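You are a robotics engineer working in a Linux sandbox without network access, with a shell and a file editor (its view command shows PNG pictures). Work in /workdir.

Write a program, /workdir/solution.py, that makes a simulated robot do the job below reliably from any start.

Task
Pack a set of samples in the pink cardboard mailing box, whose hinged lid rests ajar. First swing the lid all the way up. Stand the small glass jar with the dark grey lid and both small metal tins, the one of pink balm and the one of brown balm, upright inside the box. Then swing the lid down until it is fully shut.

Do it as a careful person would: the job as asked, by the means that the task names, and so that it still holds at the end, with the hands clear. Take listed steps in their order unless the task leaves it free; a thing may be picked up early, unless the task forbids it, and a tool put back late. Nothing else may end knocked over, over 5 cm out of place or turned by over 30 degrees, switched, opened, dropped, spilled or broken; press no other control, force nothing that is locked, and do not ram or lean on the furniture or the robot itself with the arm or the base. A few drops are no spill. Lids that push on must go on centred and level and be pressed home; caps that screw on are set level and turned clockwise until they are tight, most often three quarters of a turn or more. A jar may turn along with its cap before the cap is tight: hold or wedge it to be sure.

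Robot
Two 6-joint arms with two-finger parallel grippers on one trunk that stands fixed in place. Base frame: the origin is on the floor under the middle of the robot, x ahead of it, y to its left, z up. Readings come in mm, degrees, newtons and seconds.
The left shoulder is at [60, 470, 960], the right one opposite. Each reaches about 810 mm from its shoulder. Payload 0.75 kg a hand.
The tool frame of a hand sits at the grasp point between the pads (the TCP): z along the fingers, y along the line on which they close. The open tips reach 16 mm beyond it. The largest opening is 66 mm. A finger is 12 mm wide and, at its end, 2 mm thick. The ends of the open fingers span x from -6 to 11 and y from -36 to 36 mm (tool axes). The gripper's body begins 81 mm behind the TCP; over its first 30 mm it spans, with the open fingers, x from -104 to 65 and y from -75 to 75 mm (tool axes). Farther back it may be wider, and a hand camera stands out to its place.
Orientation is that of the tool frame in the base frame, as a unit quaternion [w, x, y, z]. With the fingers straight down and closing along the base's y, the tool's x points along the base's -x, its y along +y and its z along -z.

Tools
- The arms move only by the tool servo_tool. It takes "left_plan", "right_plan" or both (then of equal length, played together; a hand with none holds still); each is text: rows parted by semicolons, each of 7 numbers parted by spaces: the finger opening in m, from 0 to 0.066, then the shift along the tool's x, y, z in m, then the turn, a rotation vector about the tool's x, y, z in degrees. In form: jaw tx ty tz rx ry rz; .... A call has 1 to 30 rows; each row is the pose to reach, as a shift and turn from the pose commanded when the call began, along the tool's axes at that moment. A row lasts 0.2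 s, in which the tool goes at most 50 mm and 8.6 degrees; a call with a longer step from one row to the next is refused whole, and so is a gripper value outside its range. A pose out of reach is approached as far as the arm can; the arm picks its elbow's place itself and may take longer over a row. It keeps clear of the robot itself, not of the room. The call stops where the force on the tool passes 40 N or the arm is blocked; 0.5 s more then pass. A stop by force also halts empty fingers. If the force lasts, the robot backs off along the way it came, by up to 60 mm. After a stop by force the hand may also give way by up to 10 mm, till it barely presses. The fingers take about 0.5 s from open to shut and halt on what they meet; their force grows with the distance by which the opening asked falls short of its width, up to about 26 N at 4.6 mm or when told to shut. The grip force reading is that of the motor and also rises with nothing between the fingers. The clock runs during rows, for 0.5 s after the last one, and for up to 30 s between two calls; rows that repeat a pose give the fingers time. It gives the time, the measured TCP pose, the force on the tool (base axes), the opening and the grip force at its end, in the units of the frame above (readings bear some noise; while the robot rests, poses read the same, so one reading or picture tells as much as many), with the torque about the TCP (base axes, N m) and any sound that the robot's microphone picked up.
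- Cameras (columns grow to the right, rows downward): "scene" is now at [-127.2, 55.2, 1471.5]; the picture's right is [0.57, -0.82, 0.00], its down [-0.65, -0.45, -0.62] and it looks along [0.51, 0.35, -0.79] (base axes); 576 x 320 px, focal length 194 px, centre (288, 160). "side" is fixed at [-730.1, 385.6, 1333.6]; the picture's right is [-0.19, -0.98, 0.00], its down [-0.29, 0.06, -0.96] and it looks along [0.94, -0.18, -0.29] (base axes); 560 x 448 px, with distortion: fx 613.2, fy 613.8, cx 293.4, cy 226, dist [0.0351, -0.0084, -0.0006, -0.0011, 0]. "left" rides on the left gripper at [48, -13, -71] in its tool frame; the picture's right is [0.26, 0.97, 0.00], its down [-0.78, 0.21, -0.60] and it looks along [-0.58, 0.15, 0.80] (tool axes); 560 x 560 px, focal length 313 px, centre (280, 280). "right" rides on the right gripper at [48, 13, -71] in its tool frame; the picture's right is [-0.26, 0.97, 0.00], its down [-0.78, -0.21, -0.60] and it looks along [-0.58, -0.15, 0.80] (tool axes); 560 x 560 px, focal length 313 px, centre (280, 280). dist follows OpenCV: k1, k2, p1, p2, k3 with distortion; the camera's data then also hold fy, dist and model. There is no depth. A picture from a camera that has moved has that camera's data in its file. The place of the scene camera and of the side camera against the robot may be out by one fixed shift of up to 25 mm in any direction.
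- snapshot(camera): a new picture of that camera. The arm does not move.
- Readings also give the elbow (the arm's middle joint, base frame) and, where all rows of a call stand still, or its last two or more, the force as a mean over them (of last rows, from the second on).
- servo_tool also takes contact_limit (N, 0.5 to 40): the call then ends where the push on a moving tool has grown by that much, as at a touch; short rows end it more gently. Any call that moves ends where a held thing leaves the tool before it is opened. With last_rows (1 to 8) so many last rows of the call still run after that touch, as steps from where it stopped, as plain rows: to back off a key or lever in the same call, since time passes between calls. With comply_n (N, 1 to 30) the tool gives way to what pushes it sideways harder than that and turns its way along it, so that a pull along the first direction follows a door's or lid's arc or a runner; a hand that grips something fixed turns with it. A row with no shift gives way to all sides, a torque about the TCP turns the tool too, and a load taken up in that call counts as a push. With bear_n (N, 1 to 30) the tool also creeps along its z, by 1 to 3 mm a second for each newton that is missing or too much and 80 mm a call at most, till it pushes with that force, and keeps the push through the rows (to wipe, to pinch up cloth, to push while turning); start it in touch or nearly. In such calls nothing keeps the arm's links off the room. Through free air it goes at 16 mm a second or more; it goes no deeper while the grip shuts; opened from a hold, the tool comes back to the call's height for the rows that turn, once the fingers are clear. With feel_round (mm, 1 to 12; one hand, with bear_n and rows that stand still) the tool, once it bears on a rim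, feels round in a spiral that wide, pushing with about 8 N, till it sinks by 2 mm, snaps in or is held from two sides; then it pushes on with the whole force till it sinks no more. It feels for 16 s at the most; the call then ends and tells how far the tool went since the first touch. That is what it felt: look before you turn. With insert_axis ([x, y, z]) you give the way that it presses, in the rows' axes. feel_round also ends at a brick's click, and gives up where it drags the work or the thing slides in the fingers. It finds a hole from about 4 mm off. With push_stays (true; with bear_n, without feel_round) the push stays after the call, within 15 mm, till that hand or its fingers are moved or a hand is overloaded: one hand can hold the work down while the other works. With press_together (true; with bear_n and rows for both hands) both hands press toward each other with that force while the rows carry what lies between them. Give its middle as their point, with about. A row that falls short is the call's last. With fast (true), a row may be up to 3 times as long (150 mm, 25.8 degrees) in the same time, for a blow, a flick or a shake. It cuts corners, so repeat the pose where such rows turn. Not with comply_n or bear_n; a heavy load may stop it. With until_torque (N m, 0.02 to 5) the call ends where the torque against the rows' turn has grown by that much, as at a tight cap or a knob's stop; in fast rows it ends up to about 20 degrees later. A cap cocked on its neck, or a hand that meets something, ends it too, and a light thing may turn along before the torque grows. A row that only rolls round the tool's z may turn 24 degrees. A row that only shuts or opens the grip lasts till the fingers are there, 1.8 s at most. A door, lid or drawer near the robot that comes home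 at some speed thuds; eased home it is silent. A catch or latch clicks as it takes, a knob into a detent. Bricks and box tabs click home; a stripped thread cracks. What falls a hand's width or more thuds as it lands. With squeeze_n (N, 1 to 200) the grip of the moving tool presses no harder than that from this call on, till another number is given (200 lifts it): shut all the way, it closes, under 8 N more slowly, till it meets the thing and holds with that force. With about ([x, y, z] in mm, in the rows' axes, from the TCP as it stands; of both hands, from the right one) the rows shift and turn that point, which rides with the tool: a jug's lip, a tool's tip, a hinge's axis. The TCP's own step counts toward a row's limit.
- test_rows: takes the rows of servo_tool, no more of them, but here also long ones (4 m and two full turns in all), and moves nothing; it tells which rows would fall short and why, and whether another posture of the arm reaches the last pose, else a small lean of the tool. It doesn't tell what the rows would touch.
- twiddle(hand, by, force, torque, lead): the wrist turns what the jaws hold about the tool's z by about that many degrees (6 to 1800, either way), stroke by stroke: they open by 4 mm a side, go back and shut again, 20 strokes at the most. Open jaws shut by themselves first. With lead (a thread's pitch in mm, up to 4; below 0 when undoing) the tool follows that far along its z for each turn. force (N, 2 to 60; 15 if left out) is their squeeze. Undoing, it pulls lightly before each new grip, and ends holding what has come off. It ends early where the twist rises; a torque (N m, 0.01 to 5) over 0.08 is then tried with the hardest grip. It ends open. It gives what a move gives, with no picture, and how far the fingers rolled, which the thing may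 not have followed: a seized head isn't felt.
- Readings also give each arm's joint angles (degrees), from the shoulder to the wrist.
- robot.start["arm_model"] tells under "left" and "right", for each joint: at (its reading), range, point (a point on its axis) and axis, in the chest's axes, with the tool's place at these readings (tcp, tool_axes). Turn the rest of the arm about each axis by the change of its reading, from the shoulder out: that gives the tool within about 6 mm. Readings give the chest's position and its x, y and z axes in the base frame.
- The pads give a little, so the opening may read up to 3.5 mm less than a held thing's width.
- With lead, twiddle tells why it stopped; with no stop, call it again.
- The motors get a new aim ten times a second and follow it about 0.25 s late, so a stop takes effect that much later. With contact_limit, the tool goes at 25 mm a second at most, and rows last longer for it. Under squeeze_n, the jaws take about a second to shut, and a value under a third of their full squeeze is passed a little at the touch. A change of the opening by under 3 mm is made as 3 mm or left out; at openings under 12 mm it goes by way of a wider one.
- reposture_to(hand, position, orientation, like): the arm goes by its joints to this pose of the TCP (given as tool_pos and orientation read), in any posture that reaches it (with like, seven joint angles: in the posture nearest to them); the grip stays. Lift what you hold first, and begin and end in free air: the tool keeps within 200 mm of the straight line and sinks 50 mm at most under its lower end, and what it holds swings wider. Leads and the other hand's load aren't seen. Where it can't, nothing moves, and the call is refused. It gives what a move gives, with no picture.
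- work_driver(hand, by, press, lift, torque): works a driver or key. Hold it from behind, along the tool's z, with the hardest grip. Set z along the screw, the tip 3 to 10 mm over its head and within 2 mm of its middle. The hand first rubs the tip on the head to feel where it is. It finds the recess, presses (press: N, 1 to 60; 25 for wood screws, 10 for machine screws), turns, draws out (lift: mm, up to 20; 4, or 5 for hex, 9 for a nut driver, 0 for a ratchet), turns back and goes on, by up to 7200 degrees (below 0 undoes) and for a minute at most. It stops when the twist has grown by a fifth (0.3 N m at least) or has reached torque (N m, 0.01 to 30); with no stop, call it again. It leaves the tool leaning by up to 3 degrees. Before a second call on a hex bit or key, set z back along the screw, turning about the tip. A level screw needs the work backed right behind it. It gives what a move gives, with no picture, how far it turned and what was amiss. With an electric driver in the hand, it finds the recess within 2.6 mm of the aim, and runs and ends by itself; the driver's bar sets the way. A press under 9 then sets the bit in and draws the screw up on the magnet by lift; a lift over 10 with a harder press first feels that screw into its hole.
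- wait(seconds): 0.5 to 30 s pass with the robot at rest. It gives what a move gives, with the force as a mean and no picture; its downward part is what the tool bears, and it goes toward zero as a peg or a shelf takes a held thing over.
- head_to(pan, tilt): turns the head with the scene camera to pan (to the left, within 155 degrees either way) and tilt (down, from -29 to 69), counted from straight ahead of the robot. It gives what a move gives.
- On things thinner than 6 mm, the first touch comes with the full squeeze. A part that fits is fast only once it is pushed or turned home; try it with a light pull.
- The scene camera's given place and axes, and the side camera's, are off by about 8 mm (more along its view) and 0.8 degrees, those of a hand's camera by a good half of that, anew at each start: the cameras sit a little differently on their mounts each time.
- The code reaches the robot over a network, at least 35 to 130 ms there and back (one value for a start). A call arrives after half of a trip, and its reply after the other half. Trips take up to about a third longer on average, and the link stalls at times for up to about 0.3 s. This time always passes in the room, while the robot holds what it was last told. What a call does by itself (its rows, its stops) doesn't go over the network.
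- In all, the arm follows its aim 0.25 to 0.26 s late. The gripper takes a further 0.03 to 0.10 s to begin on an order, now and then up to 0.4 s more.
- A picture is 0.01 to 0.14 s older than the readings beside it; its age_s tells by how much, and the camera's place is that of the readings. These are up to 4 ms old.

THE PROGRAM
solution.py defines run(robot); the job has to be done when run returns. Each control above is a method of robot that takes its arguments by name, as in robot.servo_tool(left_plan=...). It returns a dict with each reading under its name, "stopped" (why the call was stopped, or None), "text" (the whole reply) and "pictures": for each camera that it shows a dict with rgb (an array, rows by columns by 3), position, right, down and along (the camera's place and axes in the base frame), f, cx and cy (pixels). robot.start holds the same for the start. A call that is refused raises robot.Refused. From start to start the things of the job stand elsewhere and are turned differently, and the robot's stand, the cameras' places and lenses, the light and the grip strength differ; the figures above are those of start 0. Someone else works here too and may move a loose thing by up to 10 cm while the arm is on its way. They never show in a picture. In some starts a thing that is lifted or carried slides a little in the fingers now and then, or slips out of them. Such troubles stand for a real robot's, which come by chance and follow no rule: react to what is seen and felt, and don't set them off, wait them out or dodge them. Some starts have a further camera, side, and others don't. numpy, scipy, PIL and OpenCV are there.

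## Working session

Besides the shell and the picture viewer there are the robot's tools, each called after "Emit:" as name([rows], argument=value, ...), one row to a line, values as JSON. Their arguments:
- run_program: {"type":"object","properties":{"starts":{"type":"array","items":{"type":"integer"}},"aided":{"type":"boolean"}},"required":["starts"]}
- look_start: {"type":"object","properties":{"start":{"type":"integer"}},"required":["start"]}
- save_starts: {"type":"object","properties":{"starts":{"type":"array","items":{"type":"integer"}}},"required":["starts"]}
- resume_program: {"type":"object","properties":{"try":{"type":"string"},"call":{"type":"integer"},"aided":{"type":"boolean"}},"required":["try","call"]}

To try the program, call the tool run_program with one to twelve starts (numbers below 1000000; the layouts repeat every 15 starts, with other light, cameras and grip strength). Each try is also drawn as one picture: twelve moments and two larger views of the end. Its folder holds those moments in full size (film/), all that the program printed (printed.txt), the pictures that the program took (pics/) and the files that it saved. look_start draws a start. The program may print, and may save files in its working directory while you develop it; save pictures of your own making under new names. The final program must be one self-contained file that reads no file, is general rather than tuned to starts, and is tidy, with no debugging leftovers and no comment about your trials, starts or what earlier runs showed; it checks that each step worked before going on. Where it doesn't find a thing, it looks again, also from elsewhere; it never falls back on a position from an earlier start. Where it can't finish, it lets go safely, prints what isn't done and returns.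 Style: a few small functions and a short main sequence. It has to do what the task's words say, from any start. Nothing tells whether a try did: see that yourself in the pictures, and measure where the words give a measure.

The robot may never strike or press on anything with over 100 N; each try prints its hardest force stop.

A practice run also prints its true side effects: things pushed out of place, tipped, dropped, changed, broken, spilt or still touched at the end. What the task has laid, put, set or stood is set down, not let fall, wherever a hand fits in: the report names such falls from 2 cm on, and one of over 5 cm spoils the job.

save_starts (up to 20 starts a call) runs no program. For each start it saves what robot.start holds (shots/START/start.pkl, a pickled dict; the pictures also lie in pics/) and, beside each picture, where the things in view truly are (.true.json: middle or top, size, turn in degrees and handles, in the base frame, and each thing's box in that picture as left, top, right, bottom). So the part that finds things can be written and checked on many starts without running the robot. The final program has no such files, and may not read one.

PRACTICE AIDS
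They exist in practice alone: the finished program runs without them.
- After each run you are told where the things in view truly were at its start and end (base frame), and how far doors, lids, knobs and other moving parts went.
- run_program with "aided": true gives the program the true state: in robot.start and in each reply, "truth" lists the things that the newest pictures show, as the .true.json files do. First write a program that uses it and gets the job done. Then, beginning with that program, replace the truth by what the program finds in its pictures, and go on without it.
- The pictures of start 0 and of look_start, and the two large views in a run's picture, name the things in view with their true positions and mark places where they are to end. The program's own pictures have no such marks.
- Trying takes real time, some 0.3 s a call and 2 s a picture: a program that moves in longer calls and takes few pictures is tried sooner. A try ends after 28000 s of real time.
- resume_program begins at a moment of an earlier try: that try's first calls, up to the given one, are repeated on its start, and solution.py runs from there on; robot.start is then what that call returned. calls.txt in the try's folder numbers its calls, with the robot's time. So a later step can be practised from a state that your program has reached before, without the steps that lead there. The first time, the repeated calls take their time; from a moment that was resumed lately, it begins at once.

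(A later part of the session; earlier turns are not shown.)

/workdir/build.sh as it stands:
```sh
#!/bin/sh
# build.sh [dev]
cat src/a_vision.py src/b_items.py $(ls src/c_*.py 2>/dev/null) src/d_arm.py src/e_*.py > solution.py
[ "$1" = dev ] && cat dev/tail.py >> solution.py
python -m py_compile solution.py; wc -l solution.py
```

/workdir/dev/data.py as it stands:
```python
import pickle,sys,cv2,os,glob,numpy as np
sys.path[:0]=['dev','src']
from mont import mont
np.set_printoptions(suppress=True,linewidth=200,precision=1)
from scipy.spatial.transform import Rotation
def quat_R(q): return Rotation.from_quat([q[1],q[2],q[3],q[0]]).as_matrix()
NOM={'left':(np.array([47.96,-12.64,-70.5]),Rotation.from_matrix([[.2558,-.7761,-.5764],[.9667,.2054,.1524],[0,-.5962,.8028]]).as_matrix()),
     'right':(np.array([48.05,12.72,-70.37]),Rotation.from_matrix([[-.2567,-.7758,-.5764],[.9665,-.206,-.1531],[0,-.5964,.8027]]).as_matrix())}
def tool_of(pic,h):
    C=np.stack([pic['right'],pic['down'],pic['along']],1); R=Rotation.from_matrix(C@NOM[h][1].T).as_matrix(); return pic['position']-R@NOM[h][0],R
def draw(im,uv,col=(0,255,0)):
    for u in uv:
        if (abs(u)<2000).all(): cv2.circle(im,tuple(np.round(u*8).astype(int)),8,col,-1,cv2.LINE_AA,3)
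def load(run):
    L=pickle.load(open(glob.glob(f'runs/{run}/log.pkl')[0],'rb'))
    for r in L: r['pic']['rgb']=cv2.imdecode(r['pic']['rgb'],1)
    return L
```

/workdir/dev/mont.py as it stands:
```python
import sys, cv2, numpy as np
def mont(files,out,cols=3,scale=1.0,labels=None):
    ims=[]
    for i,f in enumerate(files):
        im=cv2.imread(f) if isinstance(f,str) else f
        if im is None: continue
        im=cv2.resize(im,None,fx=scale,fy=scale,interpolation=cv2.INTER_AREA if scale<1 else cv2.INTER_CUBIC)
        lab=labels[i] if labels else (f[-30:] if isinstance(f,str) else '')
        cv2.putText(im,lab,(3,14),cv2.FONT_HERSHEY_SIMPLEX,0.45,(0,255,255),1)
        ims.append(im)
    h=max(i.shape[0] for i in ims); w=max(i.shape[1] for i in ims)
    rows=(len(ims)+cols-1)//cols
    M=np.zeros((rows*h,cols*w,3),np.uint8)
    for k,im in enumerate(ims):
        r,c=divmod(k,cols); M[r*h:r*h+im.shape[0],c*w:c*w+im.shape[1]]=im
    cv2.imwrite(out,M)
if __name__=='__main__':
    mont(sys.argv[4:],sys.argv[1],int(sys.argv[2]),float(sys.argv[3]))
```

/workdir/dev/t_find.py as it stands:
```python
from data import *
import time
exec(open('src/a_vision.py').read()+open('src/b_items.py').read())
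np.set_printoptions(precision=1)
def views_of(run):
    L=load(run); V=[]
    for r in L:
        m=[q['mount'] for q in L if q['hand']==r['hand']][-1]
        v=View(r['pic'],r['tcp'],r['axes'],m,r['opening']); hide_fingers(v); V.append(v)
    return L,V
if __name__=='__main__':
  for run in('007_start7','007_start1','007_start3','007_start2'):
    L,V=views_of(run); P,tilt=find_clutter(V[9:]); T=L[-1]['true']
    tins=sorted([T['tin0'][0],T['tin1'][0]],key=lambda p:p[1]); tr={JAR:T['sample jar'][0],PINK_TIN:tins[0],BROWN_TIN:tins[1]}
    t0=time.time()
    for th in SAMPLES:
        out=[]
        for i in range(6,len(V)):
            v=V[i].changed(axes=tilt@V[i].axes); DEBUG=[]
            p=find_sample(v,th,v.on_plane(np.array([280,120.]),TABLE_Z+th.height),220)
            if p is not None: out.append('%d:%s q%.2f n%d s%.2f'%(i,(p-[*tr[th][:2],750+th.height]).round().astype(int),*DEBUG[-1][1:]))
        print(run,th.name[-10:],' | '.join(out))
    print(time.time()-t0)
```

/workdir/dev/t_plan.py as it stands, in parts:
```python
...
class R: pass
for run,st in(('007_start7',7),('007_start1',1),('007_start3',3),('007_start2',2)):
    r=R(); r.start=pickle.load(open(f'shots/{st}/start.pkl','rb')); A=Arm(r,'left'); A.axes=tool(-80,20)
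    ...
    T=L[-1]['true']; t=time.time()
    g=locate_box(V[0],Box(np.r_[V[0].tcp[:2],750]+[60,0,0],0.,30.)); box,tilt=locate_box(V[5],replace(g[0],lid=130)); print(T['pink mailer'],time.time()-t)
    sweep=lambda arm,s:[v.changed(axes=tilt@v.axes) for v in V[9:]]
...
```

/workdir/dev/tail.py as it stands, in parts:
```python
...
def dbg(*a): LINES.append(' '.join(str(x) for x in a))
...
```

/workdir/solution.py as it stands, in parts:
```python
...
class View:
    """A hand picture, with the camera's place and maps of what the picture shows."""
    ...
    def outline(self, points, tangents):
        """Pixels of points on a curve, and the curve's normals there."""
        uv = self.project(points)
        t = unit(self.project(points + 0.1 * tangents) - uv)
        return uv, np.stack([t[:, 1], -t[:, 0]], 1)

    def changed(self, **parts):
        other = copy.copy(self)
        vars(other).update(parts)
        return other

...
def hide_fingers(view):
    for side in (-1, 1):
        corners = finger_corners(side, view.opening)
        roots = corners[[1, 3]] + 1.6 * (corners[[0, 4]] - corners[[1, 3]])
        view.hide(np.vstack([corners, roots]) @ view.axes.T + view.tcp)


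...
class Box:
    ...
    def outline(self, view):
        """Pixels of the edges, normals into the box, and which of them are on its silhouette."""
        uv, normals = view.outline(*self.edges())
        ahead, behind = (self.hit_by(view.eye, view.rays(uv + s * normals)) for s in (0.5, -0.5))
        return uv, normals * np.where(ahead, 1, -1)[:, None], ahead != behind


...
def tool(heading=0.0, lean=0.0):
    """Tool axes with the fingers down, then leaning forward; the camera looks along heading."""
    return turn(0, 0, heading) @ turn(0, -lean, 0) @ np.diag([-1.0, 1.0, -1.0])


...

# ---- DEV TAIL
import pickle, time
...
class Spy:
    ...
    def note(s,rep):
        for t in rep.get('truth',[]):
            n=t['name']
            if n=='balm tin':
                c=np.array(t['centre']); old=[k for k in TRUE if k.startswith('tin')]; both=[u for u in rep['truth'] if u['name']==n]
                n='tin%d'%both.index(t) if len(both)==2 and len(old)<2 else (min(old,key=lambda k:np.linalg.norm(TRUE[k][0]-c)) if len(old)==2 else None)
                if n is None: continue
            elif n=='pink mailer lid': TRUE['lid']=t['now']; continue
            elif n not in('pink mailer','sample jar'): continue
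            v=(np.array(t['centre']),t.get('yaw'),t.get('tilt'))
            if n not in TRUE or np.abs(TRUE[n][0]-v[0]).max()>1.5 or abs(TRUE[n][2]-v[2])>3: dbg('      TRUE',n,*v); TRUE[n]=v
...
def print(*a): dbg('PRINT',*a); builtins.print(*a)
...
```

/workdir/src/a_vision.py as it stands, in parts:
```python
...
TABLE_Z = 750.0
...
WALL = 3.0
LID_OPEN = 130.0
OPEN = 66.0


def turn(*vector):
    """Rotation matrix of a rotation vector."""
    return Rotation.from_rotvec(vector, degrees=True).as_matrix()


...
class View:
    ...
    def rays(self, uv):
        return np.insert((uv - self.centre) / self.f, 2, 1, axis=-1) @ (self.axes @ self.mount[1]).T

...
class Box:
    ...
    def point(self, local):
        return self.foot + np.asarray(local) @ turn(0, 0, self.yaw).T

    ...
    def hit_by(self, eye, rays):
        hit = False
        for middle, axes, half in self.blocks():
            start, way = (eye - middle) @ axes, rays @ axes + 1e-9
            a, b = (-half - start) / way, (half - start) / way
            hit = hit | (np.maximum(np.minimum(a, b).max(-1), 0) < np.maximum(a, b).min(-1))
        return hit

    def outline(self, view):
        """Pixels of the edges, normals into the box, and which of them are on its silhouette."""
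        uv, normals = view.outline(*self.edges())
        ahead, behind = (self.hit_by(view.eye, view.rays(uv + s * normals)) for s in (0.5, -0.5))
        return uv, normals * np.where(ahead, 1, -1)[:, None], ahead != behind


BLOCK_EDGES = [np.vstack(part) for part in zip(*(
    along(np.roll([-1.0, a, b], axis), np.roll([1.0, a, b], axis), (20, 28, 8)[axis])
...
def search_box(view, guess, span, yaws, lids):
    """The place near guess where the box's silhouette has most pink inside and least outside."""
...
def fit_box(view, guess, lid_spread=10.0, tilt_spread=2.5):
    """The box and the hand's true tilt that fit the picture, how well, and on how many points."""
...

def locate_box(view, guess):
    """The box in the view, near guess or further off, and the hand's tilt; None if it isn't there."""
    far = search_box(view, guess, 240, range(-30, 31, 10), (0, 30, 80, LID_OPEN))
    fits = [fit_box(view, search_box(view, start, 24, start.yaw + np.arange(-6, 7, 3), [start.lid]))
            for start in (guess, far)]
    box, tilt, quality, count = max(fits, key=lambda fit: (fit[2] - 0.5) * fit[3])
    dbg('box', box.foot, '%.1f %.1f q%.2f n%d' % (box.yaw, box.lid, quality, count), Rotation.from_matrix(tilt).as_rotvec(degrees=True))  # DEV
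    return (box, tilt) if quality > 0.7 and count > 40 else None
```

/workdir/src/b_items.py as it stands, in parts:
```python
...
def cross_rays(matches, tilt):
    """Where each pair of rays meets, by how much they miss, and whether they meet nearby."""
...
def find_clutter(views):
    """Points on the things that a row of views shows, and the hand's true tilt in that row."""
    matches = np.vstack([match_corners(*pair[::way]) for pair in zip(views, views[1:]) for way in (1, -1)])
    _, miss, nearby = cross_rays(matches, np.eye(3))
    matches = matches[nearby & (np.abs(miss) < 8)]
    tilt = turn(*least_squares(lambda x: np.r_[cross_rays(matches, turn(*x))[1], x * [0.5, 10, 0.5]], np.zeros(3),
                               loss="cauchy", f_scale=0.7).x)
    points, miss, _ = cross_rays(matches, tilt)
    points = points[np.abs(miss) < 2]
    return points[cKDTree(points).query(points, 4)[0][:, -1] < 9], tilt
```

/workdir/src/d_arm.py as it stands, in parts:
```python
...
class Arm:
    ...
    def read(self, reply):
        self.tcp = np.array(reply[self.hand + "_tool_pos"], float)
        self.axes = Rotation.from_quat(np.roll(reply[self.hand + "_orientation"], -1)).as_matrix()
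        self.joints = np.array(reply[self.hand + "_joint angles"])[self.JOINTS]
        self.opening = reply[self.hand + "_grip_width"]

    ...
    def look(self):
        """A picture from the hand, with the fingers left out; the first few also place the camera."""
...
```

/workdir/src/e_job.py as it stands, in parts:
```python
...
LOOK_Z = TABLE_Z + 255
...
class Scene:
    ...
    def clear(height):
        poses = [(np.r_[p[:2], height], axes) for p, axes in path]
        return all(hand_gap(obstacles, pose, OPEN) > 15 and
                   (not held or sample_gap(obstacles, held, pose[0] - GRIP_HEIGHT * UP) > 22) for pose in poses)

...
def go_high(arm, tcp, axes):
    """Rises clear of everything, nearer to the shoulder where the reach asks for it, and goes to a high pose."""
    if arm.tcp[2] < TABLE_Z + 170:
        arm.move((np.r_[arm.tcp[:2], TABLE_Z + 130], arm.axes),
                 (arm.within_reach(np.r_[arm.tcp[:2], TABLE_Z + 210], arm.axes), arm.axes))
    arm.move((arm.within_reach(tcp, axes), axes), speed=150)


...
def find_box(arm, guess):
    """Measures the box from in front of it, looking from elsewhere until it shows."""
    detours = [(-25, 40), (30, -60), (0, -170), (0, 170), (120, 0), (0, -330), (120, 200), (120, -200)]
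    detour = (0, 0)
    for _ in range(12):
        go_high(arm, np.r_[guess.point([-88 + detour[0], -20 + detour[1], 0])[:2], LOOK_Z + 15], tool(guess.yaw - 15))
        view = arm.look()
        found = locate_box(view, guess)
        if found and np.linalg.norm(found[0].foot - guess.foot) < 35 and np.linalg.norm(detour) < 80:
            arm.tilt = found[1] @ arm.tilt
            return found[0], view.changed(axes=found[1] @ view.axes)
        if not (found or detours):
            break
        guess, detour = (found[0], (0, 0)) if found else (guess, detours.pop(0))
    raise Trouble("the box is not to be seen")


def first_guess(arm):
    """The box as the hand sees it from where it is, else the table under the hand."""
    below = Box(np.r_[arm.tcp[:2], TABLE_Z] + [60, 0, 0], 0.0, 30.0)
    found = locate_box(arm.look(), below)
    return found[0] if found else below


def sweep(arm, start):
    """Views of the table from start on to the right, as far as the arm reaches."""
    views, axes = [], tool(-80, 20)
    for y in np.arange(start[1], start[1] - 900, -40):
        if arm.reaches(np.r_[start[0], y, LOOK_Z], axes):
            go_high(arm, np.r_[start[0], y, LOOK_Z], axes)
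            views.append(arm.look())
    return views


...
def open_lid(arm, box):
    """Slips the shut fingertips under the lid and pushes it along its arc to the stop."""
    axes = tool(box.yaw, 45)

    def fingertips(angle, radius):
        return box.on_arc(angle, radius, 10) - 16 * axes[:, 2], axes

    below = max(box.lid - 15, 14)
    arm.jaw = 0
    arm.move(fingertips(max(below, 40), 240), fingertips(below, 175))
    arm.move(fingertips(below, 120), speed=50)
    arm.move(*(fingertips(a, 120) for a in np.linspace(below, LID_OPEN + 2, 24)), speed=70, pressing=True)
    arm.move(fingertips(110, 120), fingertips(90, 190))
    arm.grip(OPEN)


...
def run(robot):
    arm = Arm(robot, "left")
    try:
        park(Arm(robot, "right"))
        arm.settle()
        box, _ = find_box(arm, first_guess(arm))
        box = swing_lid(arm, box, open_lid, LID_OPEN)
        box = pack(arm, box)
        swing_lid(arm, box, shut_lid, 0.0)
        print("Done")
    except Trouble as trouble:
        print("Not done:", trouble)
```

View /workdir/dev/m1.png

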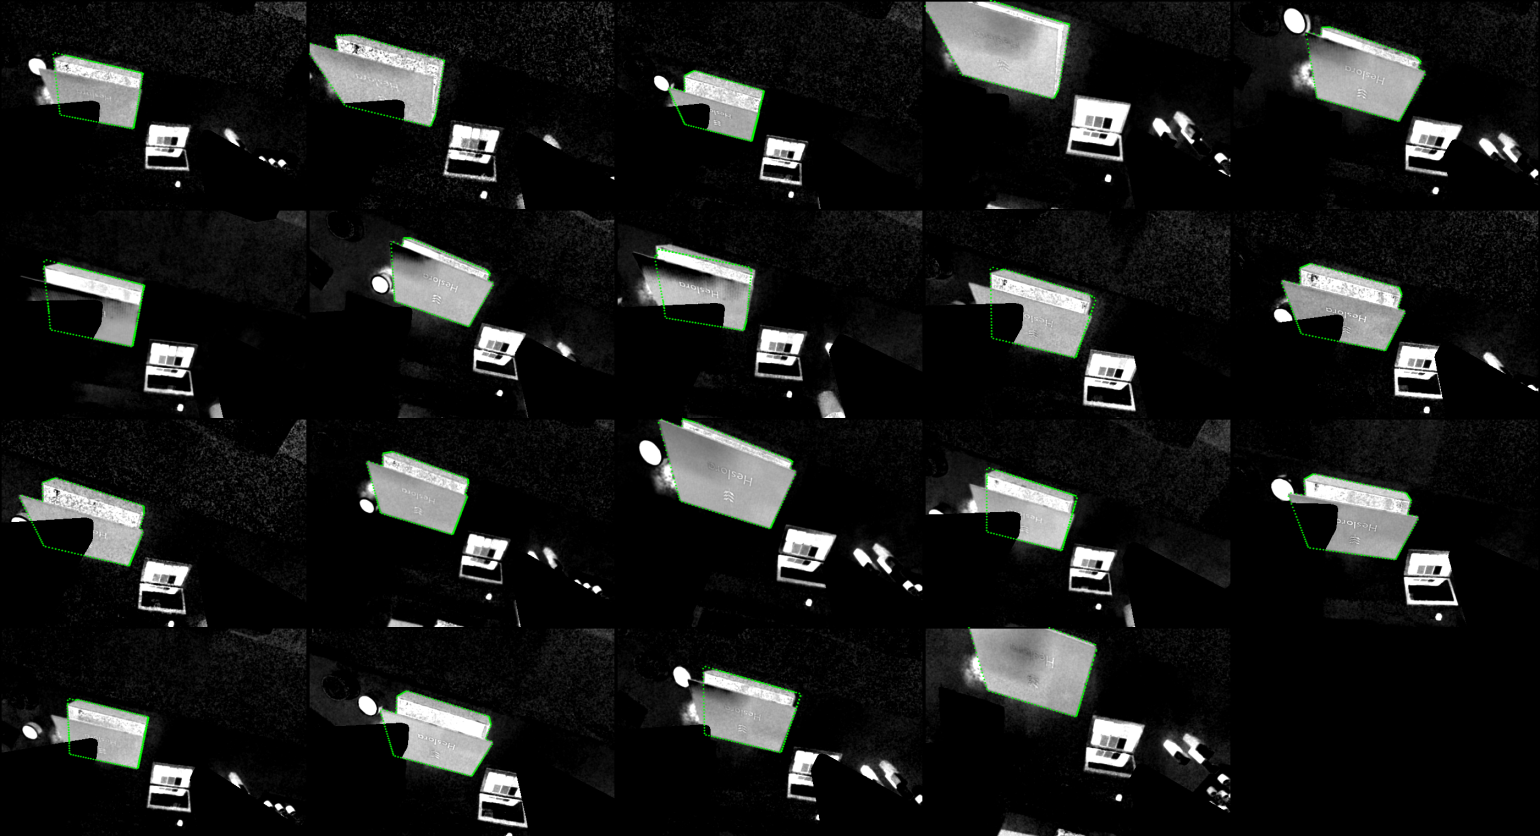

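```bash
cd /workdir; python - <<'E'
s=open('src/a_vision.py').read()
a=s.index("def locate_box(")
s=s[:a]+'''def rough_box(view, guess):
    return search_box(view, guess, 240, range(-30, 31, 10), LID_ANGLES)


def locate_box(view, guess):
    """The box in the view, near guess or further off, and the hand's tilt; None if it isn't there."""
    fits = [fit_box(view, search_box(view, start, 28, start.yaw + np.arange(-6, 7, 3), [lid]))
            for start in (guess, rough_box(view, guess)) for lid in LID_ANGLES]
    box, tilt, quality, count = max(fits, key=lambda fit: fit[2] * min(fit[3], 80))
    dbg('box', box.foot, '%.1f %.1f q%.2f n%d' % (box.yaw, box.lid, quality, count), Rotation.from_matrix(tilt).as_rotvec(degrees=True), ['%.0f:%.2f' % (f[0].lid, f[2]) for f in fits[:len(LID_ANGLES)]])  # DEV
    return (box, tilt) if quality > 0.7 and count > 40 else None
'''
s=s.replace("LID_OPEN = 130.0\n","LID_OPEN = 130.0\nLID_ANGLES = (0.0, 30.0, 65.0, 100.0, LID_OPEN)\n")
open('src/a_vision.py','w').write(s)
s=open('src/e_job.py').read()
a=s.index("def first_guess("); b=s.index("def sweep(")
s=s[:a]+s[b:]
s=s.replace("find_box(arm, first_guess(arm))","find_box(arm, rough_box(arm.look(), Box(np.r_[arm.tcp[:2], TABLE_Z], 0.0, 0.0)))")
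open('src/e_job.py','w').write(s)
s=open('dev/t_plan.py').read()
s=s.replace("g=locate_box(V[0],Box(np.r_[V[0].tcp[:2],750]+[60,0,0],0.,30.)); box,tilt=locate_box(V[5],replace(g[0],lid=130))","g=locate_box(V[1],rough_box(V[0],Box(np.r_[V[0].tcp[:2],750],0.,30.))); box,tilt=locate_box(V[5],replace(g[0],lid=130))")
open('dev/t_plan.py','w').write(s)
s=open('dev/t_find.py').read()
open('dev/t_find.py','w').write(s)
E
./build.sh dev; sed -i '/from t_find/d' dev/t_plan.py; python dev/t_plan.py
```

```text
891 solution.py
box [397.5 326.7 752. ] 0.3 29.4 q0.94 n111 [ 1.1 -0.7  0. ] ['-2:0.68', '29:0.94', '64:0.40', '80:0.41', '130:0.36']
box [396.5 329.  741.8] -0.6 0.3 q0.90 n115 [1.5 0.1 0. ] ['0:0.90', '2:0.88', '64:0.57', '128:0.86', '129:0.86']
(array([401., 330., 780.]), -91.0, 0) 1.1204309463500977
survey {'glass jar': array([369., 115., 802.]), ' pink balm': array([ 375., -120.,  792.]), 'brown balm': array([481., 108., 796.])} 680 [ 0.4 -3.2 -0.5]
   glass jar h -106 lean 0 room 24 None 5381 0.1s
   tin of pink balm h -91 lean 35 room 26 None 5405 0.1s
   tin of brown balm h -91 lean 25 room 26 None 5381 0.1s
box [451.9 335.4 749.7] 0.6 29.1 q0.94 n110 [-2.   0.2  0. ] ['-6:0.71', '29:0.94', '65:0.45', '100:0.44', '124:0.33']
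box [462.4 335.3 744.1] 0.6 1.8 q0.91 n99 [-2.2 -1.6  0. ] ['2:0.90', '3:0.90', '118:0.85', '128:0.80', '129:0.82']
(array([450., 330., 780.]), -90.0, 0) 1.2589175701141357
survey {'glass jar': array([406., 108., 801.]), ' pink balm': array([410.,  29., 790.]), 'brown balm': array([487., 115., 783.])} 745 [-1.2  2.7 -0.1]
   glass jar h -134 lean 8 room 23 None 4419 0.1s
   tin of pink balm h -119 lean 0 room 16 None 4443 0.1s
   tin of brown balm h -29 lean 15 room 15 None 4467 0.1s
box [353.9 338.2 751.2] 0.3 29.2 q0.92 n115 [-4.   0.2  0. ] ['-2:0.72', '29:0.92', '65:0.46', '100:0.44', '130:0.37']
box [363.  346.3 741.1] 0.3 2.3 q0.83 n94 [-2.2 -1.   0. ] ['2:0.83', '33:0.58', '115:0.73', '126:0.72', '129:0.71']
(array([352., 329., 780.]), -89.0, 0) 1.154294490814209
survey {'glass jar': array([297., 116., 798.]), ' pink balm': array([ 302., -158.,  789.]), 'brown balm': array([291., 182., 788.])} 585 [-1.2  4.9  2.1]
   glass jar h -90 lean 0 room 11 None 4564 0.1s
   tin of pink balm h -90 lean 35 room 50 None 4588 0.1s
   tin of brown balm h -90 lean 0 room 18 None 4588 0.1s
box [451.6 334.3 748.7] -1.6 29.4 q0.93 n113 [-3.3 -0.7  0. ] ['-9:0.72', '29:0.93', '65:0.45', '100:0.43', '130:0.39']
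box [455.3 337.1 741.9] -1.5 0.6 q0.89 n94 [-2.7 -1.1  0. ] ['1:0.89', '33:0.69', '124:0.82', '127:0.83', '129:0.84']
(array([451., 330., 780.]), -90.0, 0) 1.1987814903259277
survey {'glass jar': array([404., 119., 798.]), ' pink balm': array([390.,   0., 784.]), 'brown balm': array([418., 172., 783.])} 785 [0.1 2.9 3.6]
   glass jar h -106 lean 0 room 24 None 4196 0.1s
   tin of pink balm h -91 lean 8 room 27 None 4244 0.1s
   tin of brown balm h -106 lean 0 room 19 None 4244 0.1s
```

```bash
cd /workdir; python - <<'E'
s=open('src/a_vision.py').read()
s=s.replace("    box, tilt, quality, count = max(fits, key=lambda fit: fit[2] * min(fit[3], 80))\n","    box, tilt, quality, count = max(fits, key=lambda fit: fit[2] * pink_cover(view, *fit[:2]))\n")
s=s.replace('''def rough_box(''','''def pink_cover(view, box, tilt):
    """How many more pink pixels than others the box would cover."""
    uv = np.dstack(np.meshgrid(*(np.arange(0, size, 4) for size in view.pink.shape[::-1])))
    covered = box.hit_by(view.eye, view.rays(uv) @ tilt.T) * view.clear[::4, ::4]
    return (covered * np.clip(view.pink[::4, ::4] / 0.04 - 1, -1, 1)).sum()


def rough_box(''')
s=s.replace("'%.0f:%.2f' % (f[0].lid, f[2])","'%.0f:%.2f:%d' % (f[0].lid, f[2], pink_cover(view, *f[:2]))")
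open('src/a_vision.py','w').write(s)
s=open('src/b_items.py').read()
a=s.index("    tilt = turn(*least_squares"); b=s.index("    points, miss, _ = cross_rays(matches, tilt)")
s=s[:a]+'''    pitch, yaw = least_squares(lambda x: np.r_[cross_rays(matches, turn(x[0], 0, x[1]))[1], x / 3], np.zeros(2),
                               loss="cauchy", f_scale=0.7).x
    tilt = turn(pitch, 0, yaw)
'''+s[b:]
open('src/b_items.py','w').write(s)
E
./build.sh dev; python dev/t_plan.py
```

```text
899 solution.py
box [397.5 326.7 752. ] 0.3 29.4 q0.94 n111 [ 1.1 -0.7  0. ] ['-2:0.68:1694', '29:0.94:1827', '64:0.40:1332', '80:0.41:677', '130:0.36:233']
box [399.7 328.3 751.6] -0.5 129.4 q0.87 n198 [ 1.6 -0.9  0. ] ['0:0.90:1622', '2:0.88:1607', '64:0.57:1938', '128:0.86:3149', '129:0.86:3187']
(array([401., 330., 780.]), -91.0, 0) 1.4719440937042236
survey {'glass jar': array([361., 117., 802.]), ' pink balm': array([ 367., -119.,  788.]), 'brown balm': array([475., 111., 788.])} 698 [ 1.2  0.  -0.4]
   glass jar h -90 lean 0 room 27 (array([-0., 54.,  3.]), -90) 7349 0.1s
   tin of pink balm h -90 lean 35 room 31 None 7397 0.1s
   tin of brown balm h -90 lean 15 room 22 (array([ 10., -15.,   3.]), 45) 7397 0.1s
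box [451.9 335.4 749.7] 0.6 29.1 q0.94 n110 [-2.   0.2  0. ] ['-6:0.71:1739', '29:0.94:1899', '65:0.45:1213', '100:0.44:261', '124:0.33:129']
box [457.4 344.8 747.8] 0.0 118.3 q0.85 n150 [-0.1 -0.7  0. ] ['2:0.90:1649', '3:0.90:1666', '118:0.85:3264', '128:0.80:3284', '129:0.82:3268']
(array([450., 330., 780.]), -90.0, 0) 1.3946301937103271
survey {'glass jar': array([413., 107., 801.]), ' pink balm': array([416.,  28., 792.]), 'brown balm': array([494., 115., 786.])} 756 [-3.6  0.   0. ]
   glass jar h -135 lean 8 room 22 (array([-0., 51.,  3.]), -90) 7236 0.1s
   tin of pink balm h -135 lean 0 room 20 (array([ 0., -9.,  3.]), -90) 7260 0.1s
   tin of brown balm h -30 lean 15 room 21 (array([  0., -60.,   3.]), -90) 7260 0.1s
box [353.9 338.2 751.2] 0.3 29.2 q0.92 n115 [-4.   0.2  0. ] ['-2:0.72:1682', '29:0.92:1832', '65:0.46:1219', '100:0.44:323', '130:0.37:281']
box [361.  339.1 748.9] 0.8 115.2 q0.74 n200 [-3.9 -1.   0. ] ['2:0.83:1577', '33:0.58:1664', '115:0.73:3129', '126:0.72:3108', '129:0.71:3107']
(array([352., 329., 780.]), -89.0, 0) 1.3392579555511475
survey {'glass jar': array([316., 113., 802.]), ' pink balm': array([ 321., -161.,  792.]), 'brown balm': array([311., 178., 790.])} 642 [-0.9  0.   2.7]
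   glass jar h -74 lean 0 room 17 (array([ 0., 54.,  3.]), -89) 7405 0.1s
   tin of pink balm h -74 lean 35 room 62 None 7429 0.1s
   tin of brown balm h -104 lean 0 room 24 (array([ 0., -6.,  3.]), -89) 7429 0.1s
box [451.6 334.3 748.7] -1.6 29.4 q0.93 n113 [-3.3 -0.7  0. ] ['-9:0.72:1620', '29:0.93:1765', '65:0.45:1179', '100:0.43:357', '130:0.39:259']
box [446.1 334.4 745.1] -1.0 128.6 q0.84 n205 [-3.4  0.6  0. ] ['1:0.89:1528', '33:0.69:1467', '124:0.82:2962', '127:0.83:2964', '129:0.84:2969']
(array([451., 330., 780.]), -90.0, 0) 1.2755558490753174
survey {'glass jar': array([409., 118., 798.]), ' pink balm': array([395.,  -1., 784.]), 'brown balm': array([423., 171., 784.])} 798 [0.6 0.  3.8]
   glass jar h -106 lean 0 room 24 (array([ 0., 54.,  3.]), -91) 6397 0.1s
   tin of pink balm h -91 lean 8 room 37 (array([ 0., -6.,  3.]), -91) 6445 0.1s
   tin of brown balm h -91 lean 0 room 33 (array([ -0., -60.,   3.]), -91) 6469 0.1s
```

```bash
cd /workdir; cat > dev/t_box3.py <<'E'
from data import *
src=open('solution.py').read(); exec(src[:src.index('# ---- DEV TAIL')]); dbg=print
ims=[]
for run in('007_start7','007_start1','007_start3','007_start2'):
    L=load(run); T=L[-1]['true']['pink mailer']; true=Box(T[0]-[0,0,30],T[1]+90,130.)
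    for i in (5,6,7):
        q=L[i]; v=View(q['pic'],q['tcp'],q['axes'],L[-1]['mount'],q['opening']); hide_fingers(v)
        o=[]
        for lid in (100,115,130):
            b,tilt,qu,n=fit_box(v,search_box(v,true,28,[true.yaw],[lid])); o.append('%.0f:%.2f'%(b.lid,qu))
        print(run,i,b.foot-true.foot,'%.1f'%(b.yaw-true.yaw),o,n,Rotation.from_matrix(tilt).as_rotvec(degrees=True))
        if i<7:
            im=cv2.cvtColor(np.uint8(np.clip(v.pink/0.3,0,1)*255*v.clear),cv2.COLOR_GRAY2BGR); uv,_,sh=b.outline(v.changed(axes=tilt@v.axes)); draw(im,uv[sh]); ims.append(im[:440,100:500])
mont(ims,'dev/m1.png',4,1)
E
python dev/t_box3.py
```

```text
007_start7 5 [-1.3 -1.7  1.5] 0.5 ['128:0.86', '129:0.88', '129:0.87'] 198 [ 1.6 -0.9  0. ]
007_start7 6 [-0.7  0.2  1.3] 1.1 ['130:0.97', '130:0.97', '130:0.98'] 138 [1.1 1.7 0. ]
007_start7 7 [-2.8  0.5  0.8] 1.2 ['130:0.98', '130:0.98', '131:0.98'] 124 [1.2 1.9 0. ]
007_start1 5 [2.8 3.5 0.5] 0.8 ['128:0.81', '128:0.80', '129:0.82'] 193 [-2.6  0.2  0. ]
007_start1 6 [-4.4  0.2 -3.7] 0.8 ['130:0.95', '130:0.95', '131:0.95'] 138 [-2.5 -0.1  0. ]
007_start1 7 [-8.1  0.6 -4.8] 0.5 ['132:0.92', '132:0.93', '132:0.93'] 124 [-2.5  0.8  0. ]
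007_start3 5 [-3.  10.7 -3.8] -0.4 ['126:0.72', '128:0.73', '129:0.71'] 173 [-3.8  1.7  0. ]
007_start3 6 [-13.5   0.5  -4.6] -1.0 ['131:0.98', '131:0.98', '132:0.98'] 133 [-2.6 -1.3  0. ]
007_start3 7 [-13.9   1.6  -6.3] -1.0 ['131:0.97', '132:0.97', '132:0.97'] 119 [-2.9 -0.6  0. ]
007_start2 5 [-4.9  4.3 -4.9] -1.0 ['127:0.83', '128:0.84', '129:0.83'] 205 [-3.4  0.6  0. ]
007_start2 6 [-10.2  -1.1  -4.1] -1.6 ['130:0.99', '130:0.99', '131:0.99'] 138 [-2.7 -1.7  0. ]
007_start2 7 [-13.2  -1.   -6.3] -1.4 ['131:0.98', '131:0.98', '132:0.98'] 124 [-3.  -0.1  0. ]
```

View /workdir/dev/m1.png

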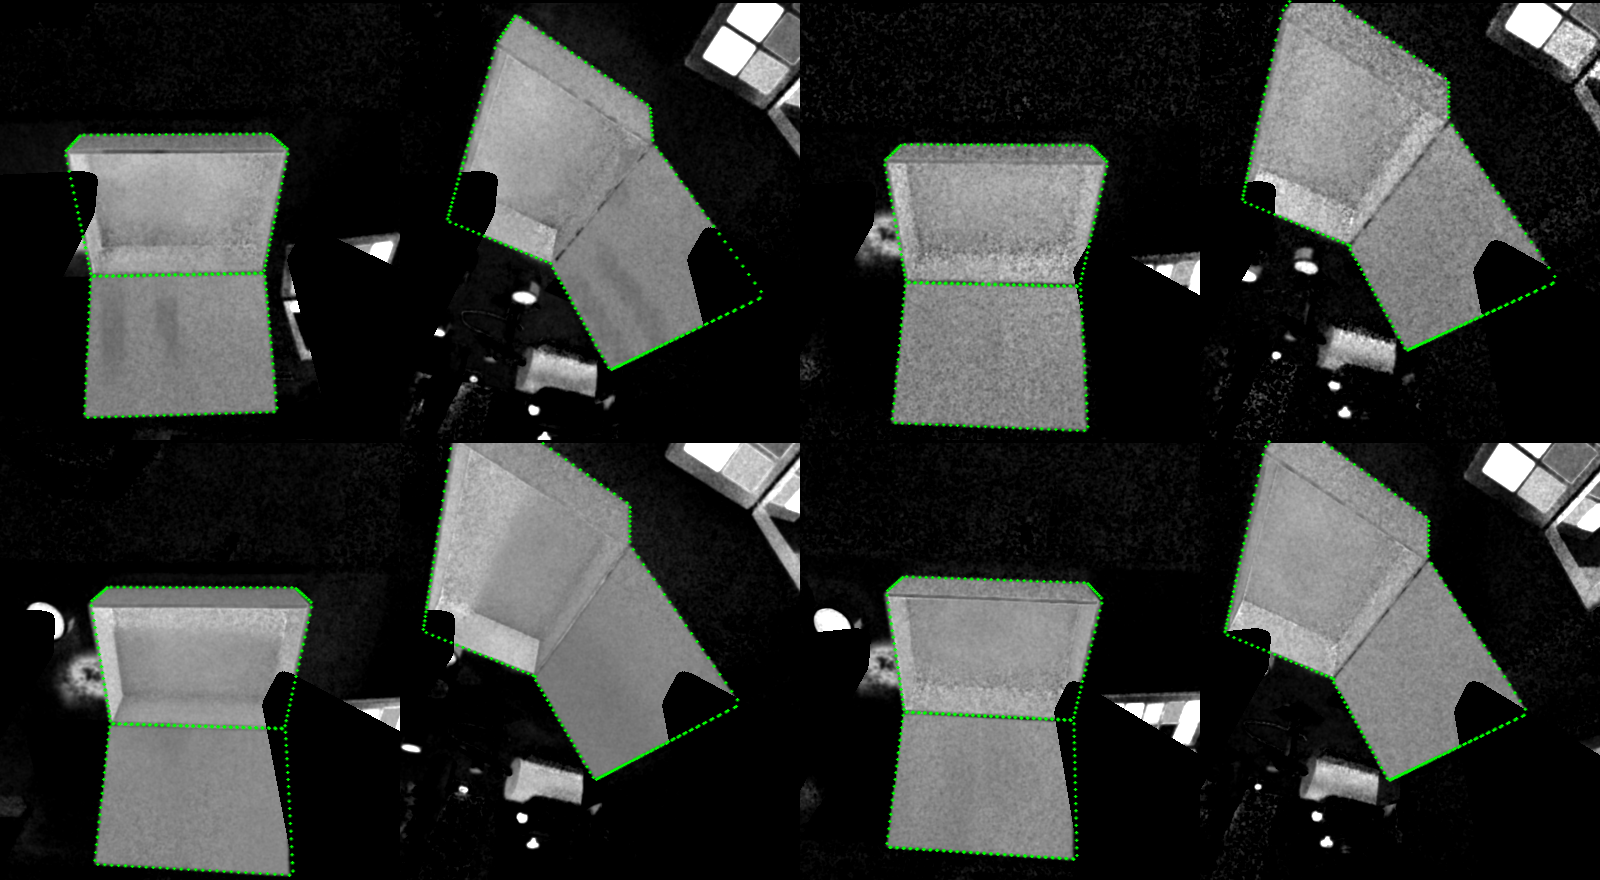

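```bash
cd /workdir; python - <<'E'
s=open('src/a_vision.py').read()
old=s[s.index("        ahead, behind = (self.hit_by("):s.index("BLOCK_EDGES = ")]
new='''        hits = self.hit_by(view.eye, view.rays(uv + np.reshape([0.5, 5, -0.5, -5], (4, 1, 1)) * normals))
        ahead, behind = hits[0] | hits[1], hits[2] | hits[3]
        return uv, normals * np.where(ahead, 1, -1)[:, None], ahead != behind


'''
s=s.replace(old,new)
open('src/a_vision.py','w').write(s)
s=open('src/e_job.py').read()
s=s.replace('"""Measures the box from in front of it,','"""Measures the box from its left side,')
s=s.replace("go_high(arm, np.r_[guess.point([-88 + detour[0], -20 + detour[1], 0])[:2], LOOK_Z + 15], tool(guess.yaw - 15))","go_high(arm, np.r_[guess.point([detour[0] - 10, detour[1] + 135, 0])[:2], LOOK_Z], tool(guess.yaw - 80, 20))")
s=s.replace("detours = [(-25, 40), (30, -60), (0, -170), (0, 170), (120, 0), (0, -330), (120, 200), (120, -200)]","detours = [(-45, -20), (40, -35), (0, -170), (0, 170), (120, 0), (0, -330), (120, 200), (120, -200)]")
s=s.replace("LID_OPEN + 2, 24","LID_OPEN + 3, 24")
open('src/e_job.py','w').write(s)
E
./build.sh dev; python dev/t_box3.py
```

```text
900 solution.py
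007_start7 5 [-1.8 -1.6  1.1] 0.5 ['128:0.97', '129:0.96', '129:0.96'] 142 [ 1.6 -0.8  0. ]
007_start7 6 [-0.7  0.2  1.3] 1.1 ['130:0.97', '130:0.97', '130:0.98'] 138 [1.1 1.7 0. ]
007_start7 7 [-2.8  0.5  0.8] 1.2 ['130:0.98', '130:0.98', '131:0.98'] 124 [1.2 1.9 0. ]
007_start1 5 [ 2.3  3.6 -0.1] 0.8 ['127:0.91', '128:0.91', '129:0.91'] 139 [-2.6  0.3  0. ]
007_start1 6 [-3.9  0.2 -3.5] 0.8 ['130:0.95', '130:0.95', '131:0.95'] 136 [-2.5 -0.3  0. ]
007_start1 7 [-8.1  0.6 -4.8] 0.5 ['132:0.92', '132:0.93', '132:0.93'] 124 [-2.5  0.8  0. ]
007_start3 5 [5.2 8.  1.6] -0.0 ['127:0.91', '128:0.94', '129:0.94'] 125 [-4.2 -0.2  0. ]
007_start3 6 [-13.6   0.5  -4.6] -1.1 ['131:0.98', '131:0.98', '132:0.98'] 132 [-2.6 -1.2  0. ]
007_start3 7 [-13.9   1.6  -6.3] -1.0 ['131:0.97', '132:0.97', '132:0.97'] 119 [-2.9 -0.6  0. ]
007_start2 5 [-4.5  4.3 -4.6] -1.1 ['127:0.95', '128:0.95', '129:0.94'] 155 [-3.5  0.6  0. ]
007_start2 6 [-10.2  -1.1  -4.1] -1.6 ['130:0.99', '130:0.99', '131:0.99'] 137 [-2.7 -1.7  0. ]
007_start2 7 [-13.2  -1.   -6.3] -1.4 ['131:0.98', '131:0.98', '132:0.98'] 124 [-3.  -0.1  0. ]
```

Emit:
run_program(starts=[1,7], aided=true)

```text
start 1: the program ran to its end; ended at 226 s after 172 calls; force stops 0; side effects: none; picture: runs/008_start1/film.png
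truly, at the start (base frame, mm): pink mailer lid middle [453.0, 330.0, 847.0], turned to 29.3 degrees (shut 0.0, open 130.0); sample jar middle [410.0, 110.0, 774.0], turned -90.0 degrees; pink mailer inside top [450.0, 330.0, 753.0], turned -90.0 degrees; balm tin middle [411.0, 35.0, 771.0], turned 174.0 degrees; balm tin middle [489.0, 123.0, 771.0], turned -85.0 degrees; glass cleaner spray trigger middle [480.0, -253.0, 975.0], turned to -0.0 degrees (shut 0.0, open 20.0); glass cleaner spray middle [480.0, -290.0, 885.0], turned -90.0 degrees; card reader middle [530.0, -460.0, 761.0], turned -78.0 degrees; pink mailer middle [450.0, 330.0, 780.0], turned -90.0 degrees; eye shadow palette lid middle [606.0, 546.0, 805.0], turned to 105.0 degrees (shut 0.0, open 125.0); eye shadow palette middle [550.0, 540.0, 756.0], turned -84.0 degrees; lip gloss middle [530.0, 690.0, 802.0], turned -90.0 degrees; lip gloss middle [500.0, 730.0, 802.0], turned -90.0 degrees; airbrush compressor vent valve middle [693.0, -150.0, 939.0], turned to 0.0 degrees (shut 0.0, open 90.0); lip gloss middle [530.0, 770.0, 802.0], turned -90.0 degrees
truly, at the end (base frame, mm): pink mailer lid middle [444.0, 330.0, 812.0], turned to -0.0 degrees (shut 0.0, open 130.0); sample jar middle [443.0, 382.0, 777.0], turned -44.0 degrees; pink mailer inside top [450.0, 330.0, 753.0], turned -89.0 degrees; balm tin middle [445.0, 323.0, 774.0], turned -139.0 degrees; balm tin middle [451.0, 264.0, 774.0], turned -84.0 degrees; lid middle [443.0, 382.0, 798.0], turned -44.0 degrees; pink mailer middle [450.0, 330.0, 780.0], turned -89.0 degrees; eye shadow palette lid middle [606.0, 546.0, 805.0], turned to 105.0 degrees (shut 0.0, open 125.0); eye shadow palette middle [550.0, 540.0, 756.0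], turned -84.0 degrees; lip gloss middle [530.0, 690.0, 802.0], turned -90.0 degrees; glass cleaner spray trigger middle [480.0, -253.0, 975.0], turned to -0.0 degrees (shut 0.0, open 20.0); lip gloss middle [500.0, 730.0, 802.0], turned -90.0 degrees; glass cleaner spray middle [480.0, -290.0, 885.0], turned -90.0 degrees; bulb mirror middle [790.0, 470.0, 985.0], turned -90.0 degrees; lip gloss middle [530.0, 770.0, 802.0], turned -90.0 degrees; card reader middle [530.0, -460.0, 761.0], turned -78.0 degrees
truly, parts that move: pink mailer lid turns from 0 (shut) to 130 (open) degrees: 29.3 at the start, -0 to 130 on the way, -0 at the end; glass cleaner spray trigger turns from 0 (shut) to 20 (open) degrees: -0 at the start, -0 to -0 on the way, -0 at the end; eye shadow palette lid turns from 0 (shut) to 125 (open) degrees: 105 at the start, 105 to 105 on the way, 105 at the end; airbrush compressor vent valve turns from 0 (shut) to 90 (open) degrees: 0 at the start, 0 to 0 on the way, 0 at the end; bulb mirror power switch slides from 0 (shut) to 18 (open) mm: 0 at the start, 0 to 0 on the way, 0 at the end; airbrush air slider slides from 0 (shut) to 18 (open) mm: 0 at the start, 0 to 0 on the way, 0 at the end; airbrush compressor power switch slides from 0 (shut) to 18 (open) mm: 0 at the start, 0 to 0 on the way, 0 at the end
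Done

start 7: the program ran to its end; ended at 338 s after 278 calls; force stops 0; side effects: none; picture: runs/008_start7/film.png
truly, at the start (base frame, mm): pink mailer lid middle [403.0, 330.0, 847.0], turned to 29.3 degrees (shut 0.0, open 130.0); sample jar middle [360.0, 110.0, 774.0], turned -90.0 degrees; pink mailer inside top [400.0, 330.0, 753.0], turned -90.0 degrees; balm tin middle [369.0, -122.0, 771.0], turned 26.0 degrees; balm tin middle [471.0, 109.0, 771.0], turned 86.0 degrees; airbrush air slider middle [504.0, 17.0, 864.0], slid to 0.0 (shut 0.0, open 18.0); lid middle [360.0, 110.0, 795.0], turned -90.0 degrees; airbrush middle [471.0, 25.0, 814.0], turned -120.0 degrees; glass cleaner spray trigger middle [430.0, -253.0, 975.0], turned to -0.0 degrees (shut 0.0, open 20.0); air hose middle [471.0, -89.0, 763.0]; airbrush holder middle [480.0, 20.0, 767.0], turned -120.0 degrees; airbrush compressor power switch middle [596.0, -111.0, 898.0], slid to 0.0 (shut 0.0, open 18.0); glass cleaner spray middle [430.0, -290.0, 885.0], turned -90.0 degrees; pink mailer middle [400.0, 330.0, 780.0], turned -90.0 degrees; airbrush compressor vent valve middle [643.0, -150.0, 939.0], turned to 0.0 degrees (shut 0.0, open 90.0); eye shadow palette lid middle [556.0, 546.0, 805.0], turned to 105.0 degrees (shut 0.0, open 125.0)
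truly, at the end (base frame, mm): pink mailer lid middle [396.0, 329.0, 812.0], turned to -0.0 degrees (shut 0.0, open 130.0); sample jar middle [400.0, 380.0, 777.0], turned -75.0 degrees; pink mailer inside top [402.0, 329.0, 753.0], turned -90.0 degrees; balm tin middle [402.0, 321.0, 774.0], turned 44.0 degrees; balm tin middle [401.0, 264.0, 774.0], turned 54.0 degrees; lid middle [400.0, 380.0, 798.0], turned -75.0 degrees; pink mailer middle [402.0, 329.0, 780.0], turned -90.0 degrees; eye shadow palette lid middle [556.0, 546.0, 805.0], turned to 105.0 degrees (shut 0.0, open 125.0); eye shadow palette middle [500.0, 540.0, 756.0], turned -84.0 degrees; glass cleaner spray trigger middle [430.0, -253.0, 975.0], turned to -0.0 degrees (shut 0.0, open 20.0); lip gloss middle [480.0, 690.0, 802.0], turned -90.0 degrees; lip gloss middle [450.0, 730.0, 802.0], turned -90.0 degrees; glass cleaner spray middle [430.0, -290.0, 885.0], turned -90.0 degrees; bulb mirror middle [740.0, 470.0, 985.0], turned -90.0 degrees; lip gloss middle [480.0, 770.0, 802.0], turned -90.0 degrees; card reader middle [480.0, -460.0, 761.0], turned -78.0 degrees
truly, parts that move: pink mailer lid turns from 0 (shut) to 130 (open) degrees: 29.3 at the start, -0 to 130 on the way, -0 at the end; airbrush air slider slides from 0 (shut) to 18 (open) mm: 0 at the start, 0 to 0 on the way, 0 at the end; glass cleaner spray trigger turns from 0 (shut) to 20 (open) degrees: -0 at the start, -0 to -0 on the way, -0 at the end; airbrush compressor power switch slides from 0 (shut) to 18 (open) mm: 0 at the start, 0 to 0 on the way, 0 at the end; airbrush compressor vent valve turns from 0 (shut) to 90 (open) degrees: 0 at the start, 0 to 0 on the way, 0 at the end; eye shadow palette lid turns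 from 0 (shut) to 125 (open) degrees: 105 at the start, 105 to 105 on the way, 105 at the end; bulb mirror power switch slides from 0 (shut) to 18 (open) mm: 0 at the start, 0 to 0 on the way, 0 at the end; mirror table blushers drawer slides from 0 (shut) to 330 (open) mm: 0 at the start, 0 to 0 on the way, 0 at the end
Done
```

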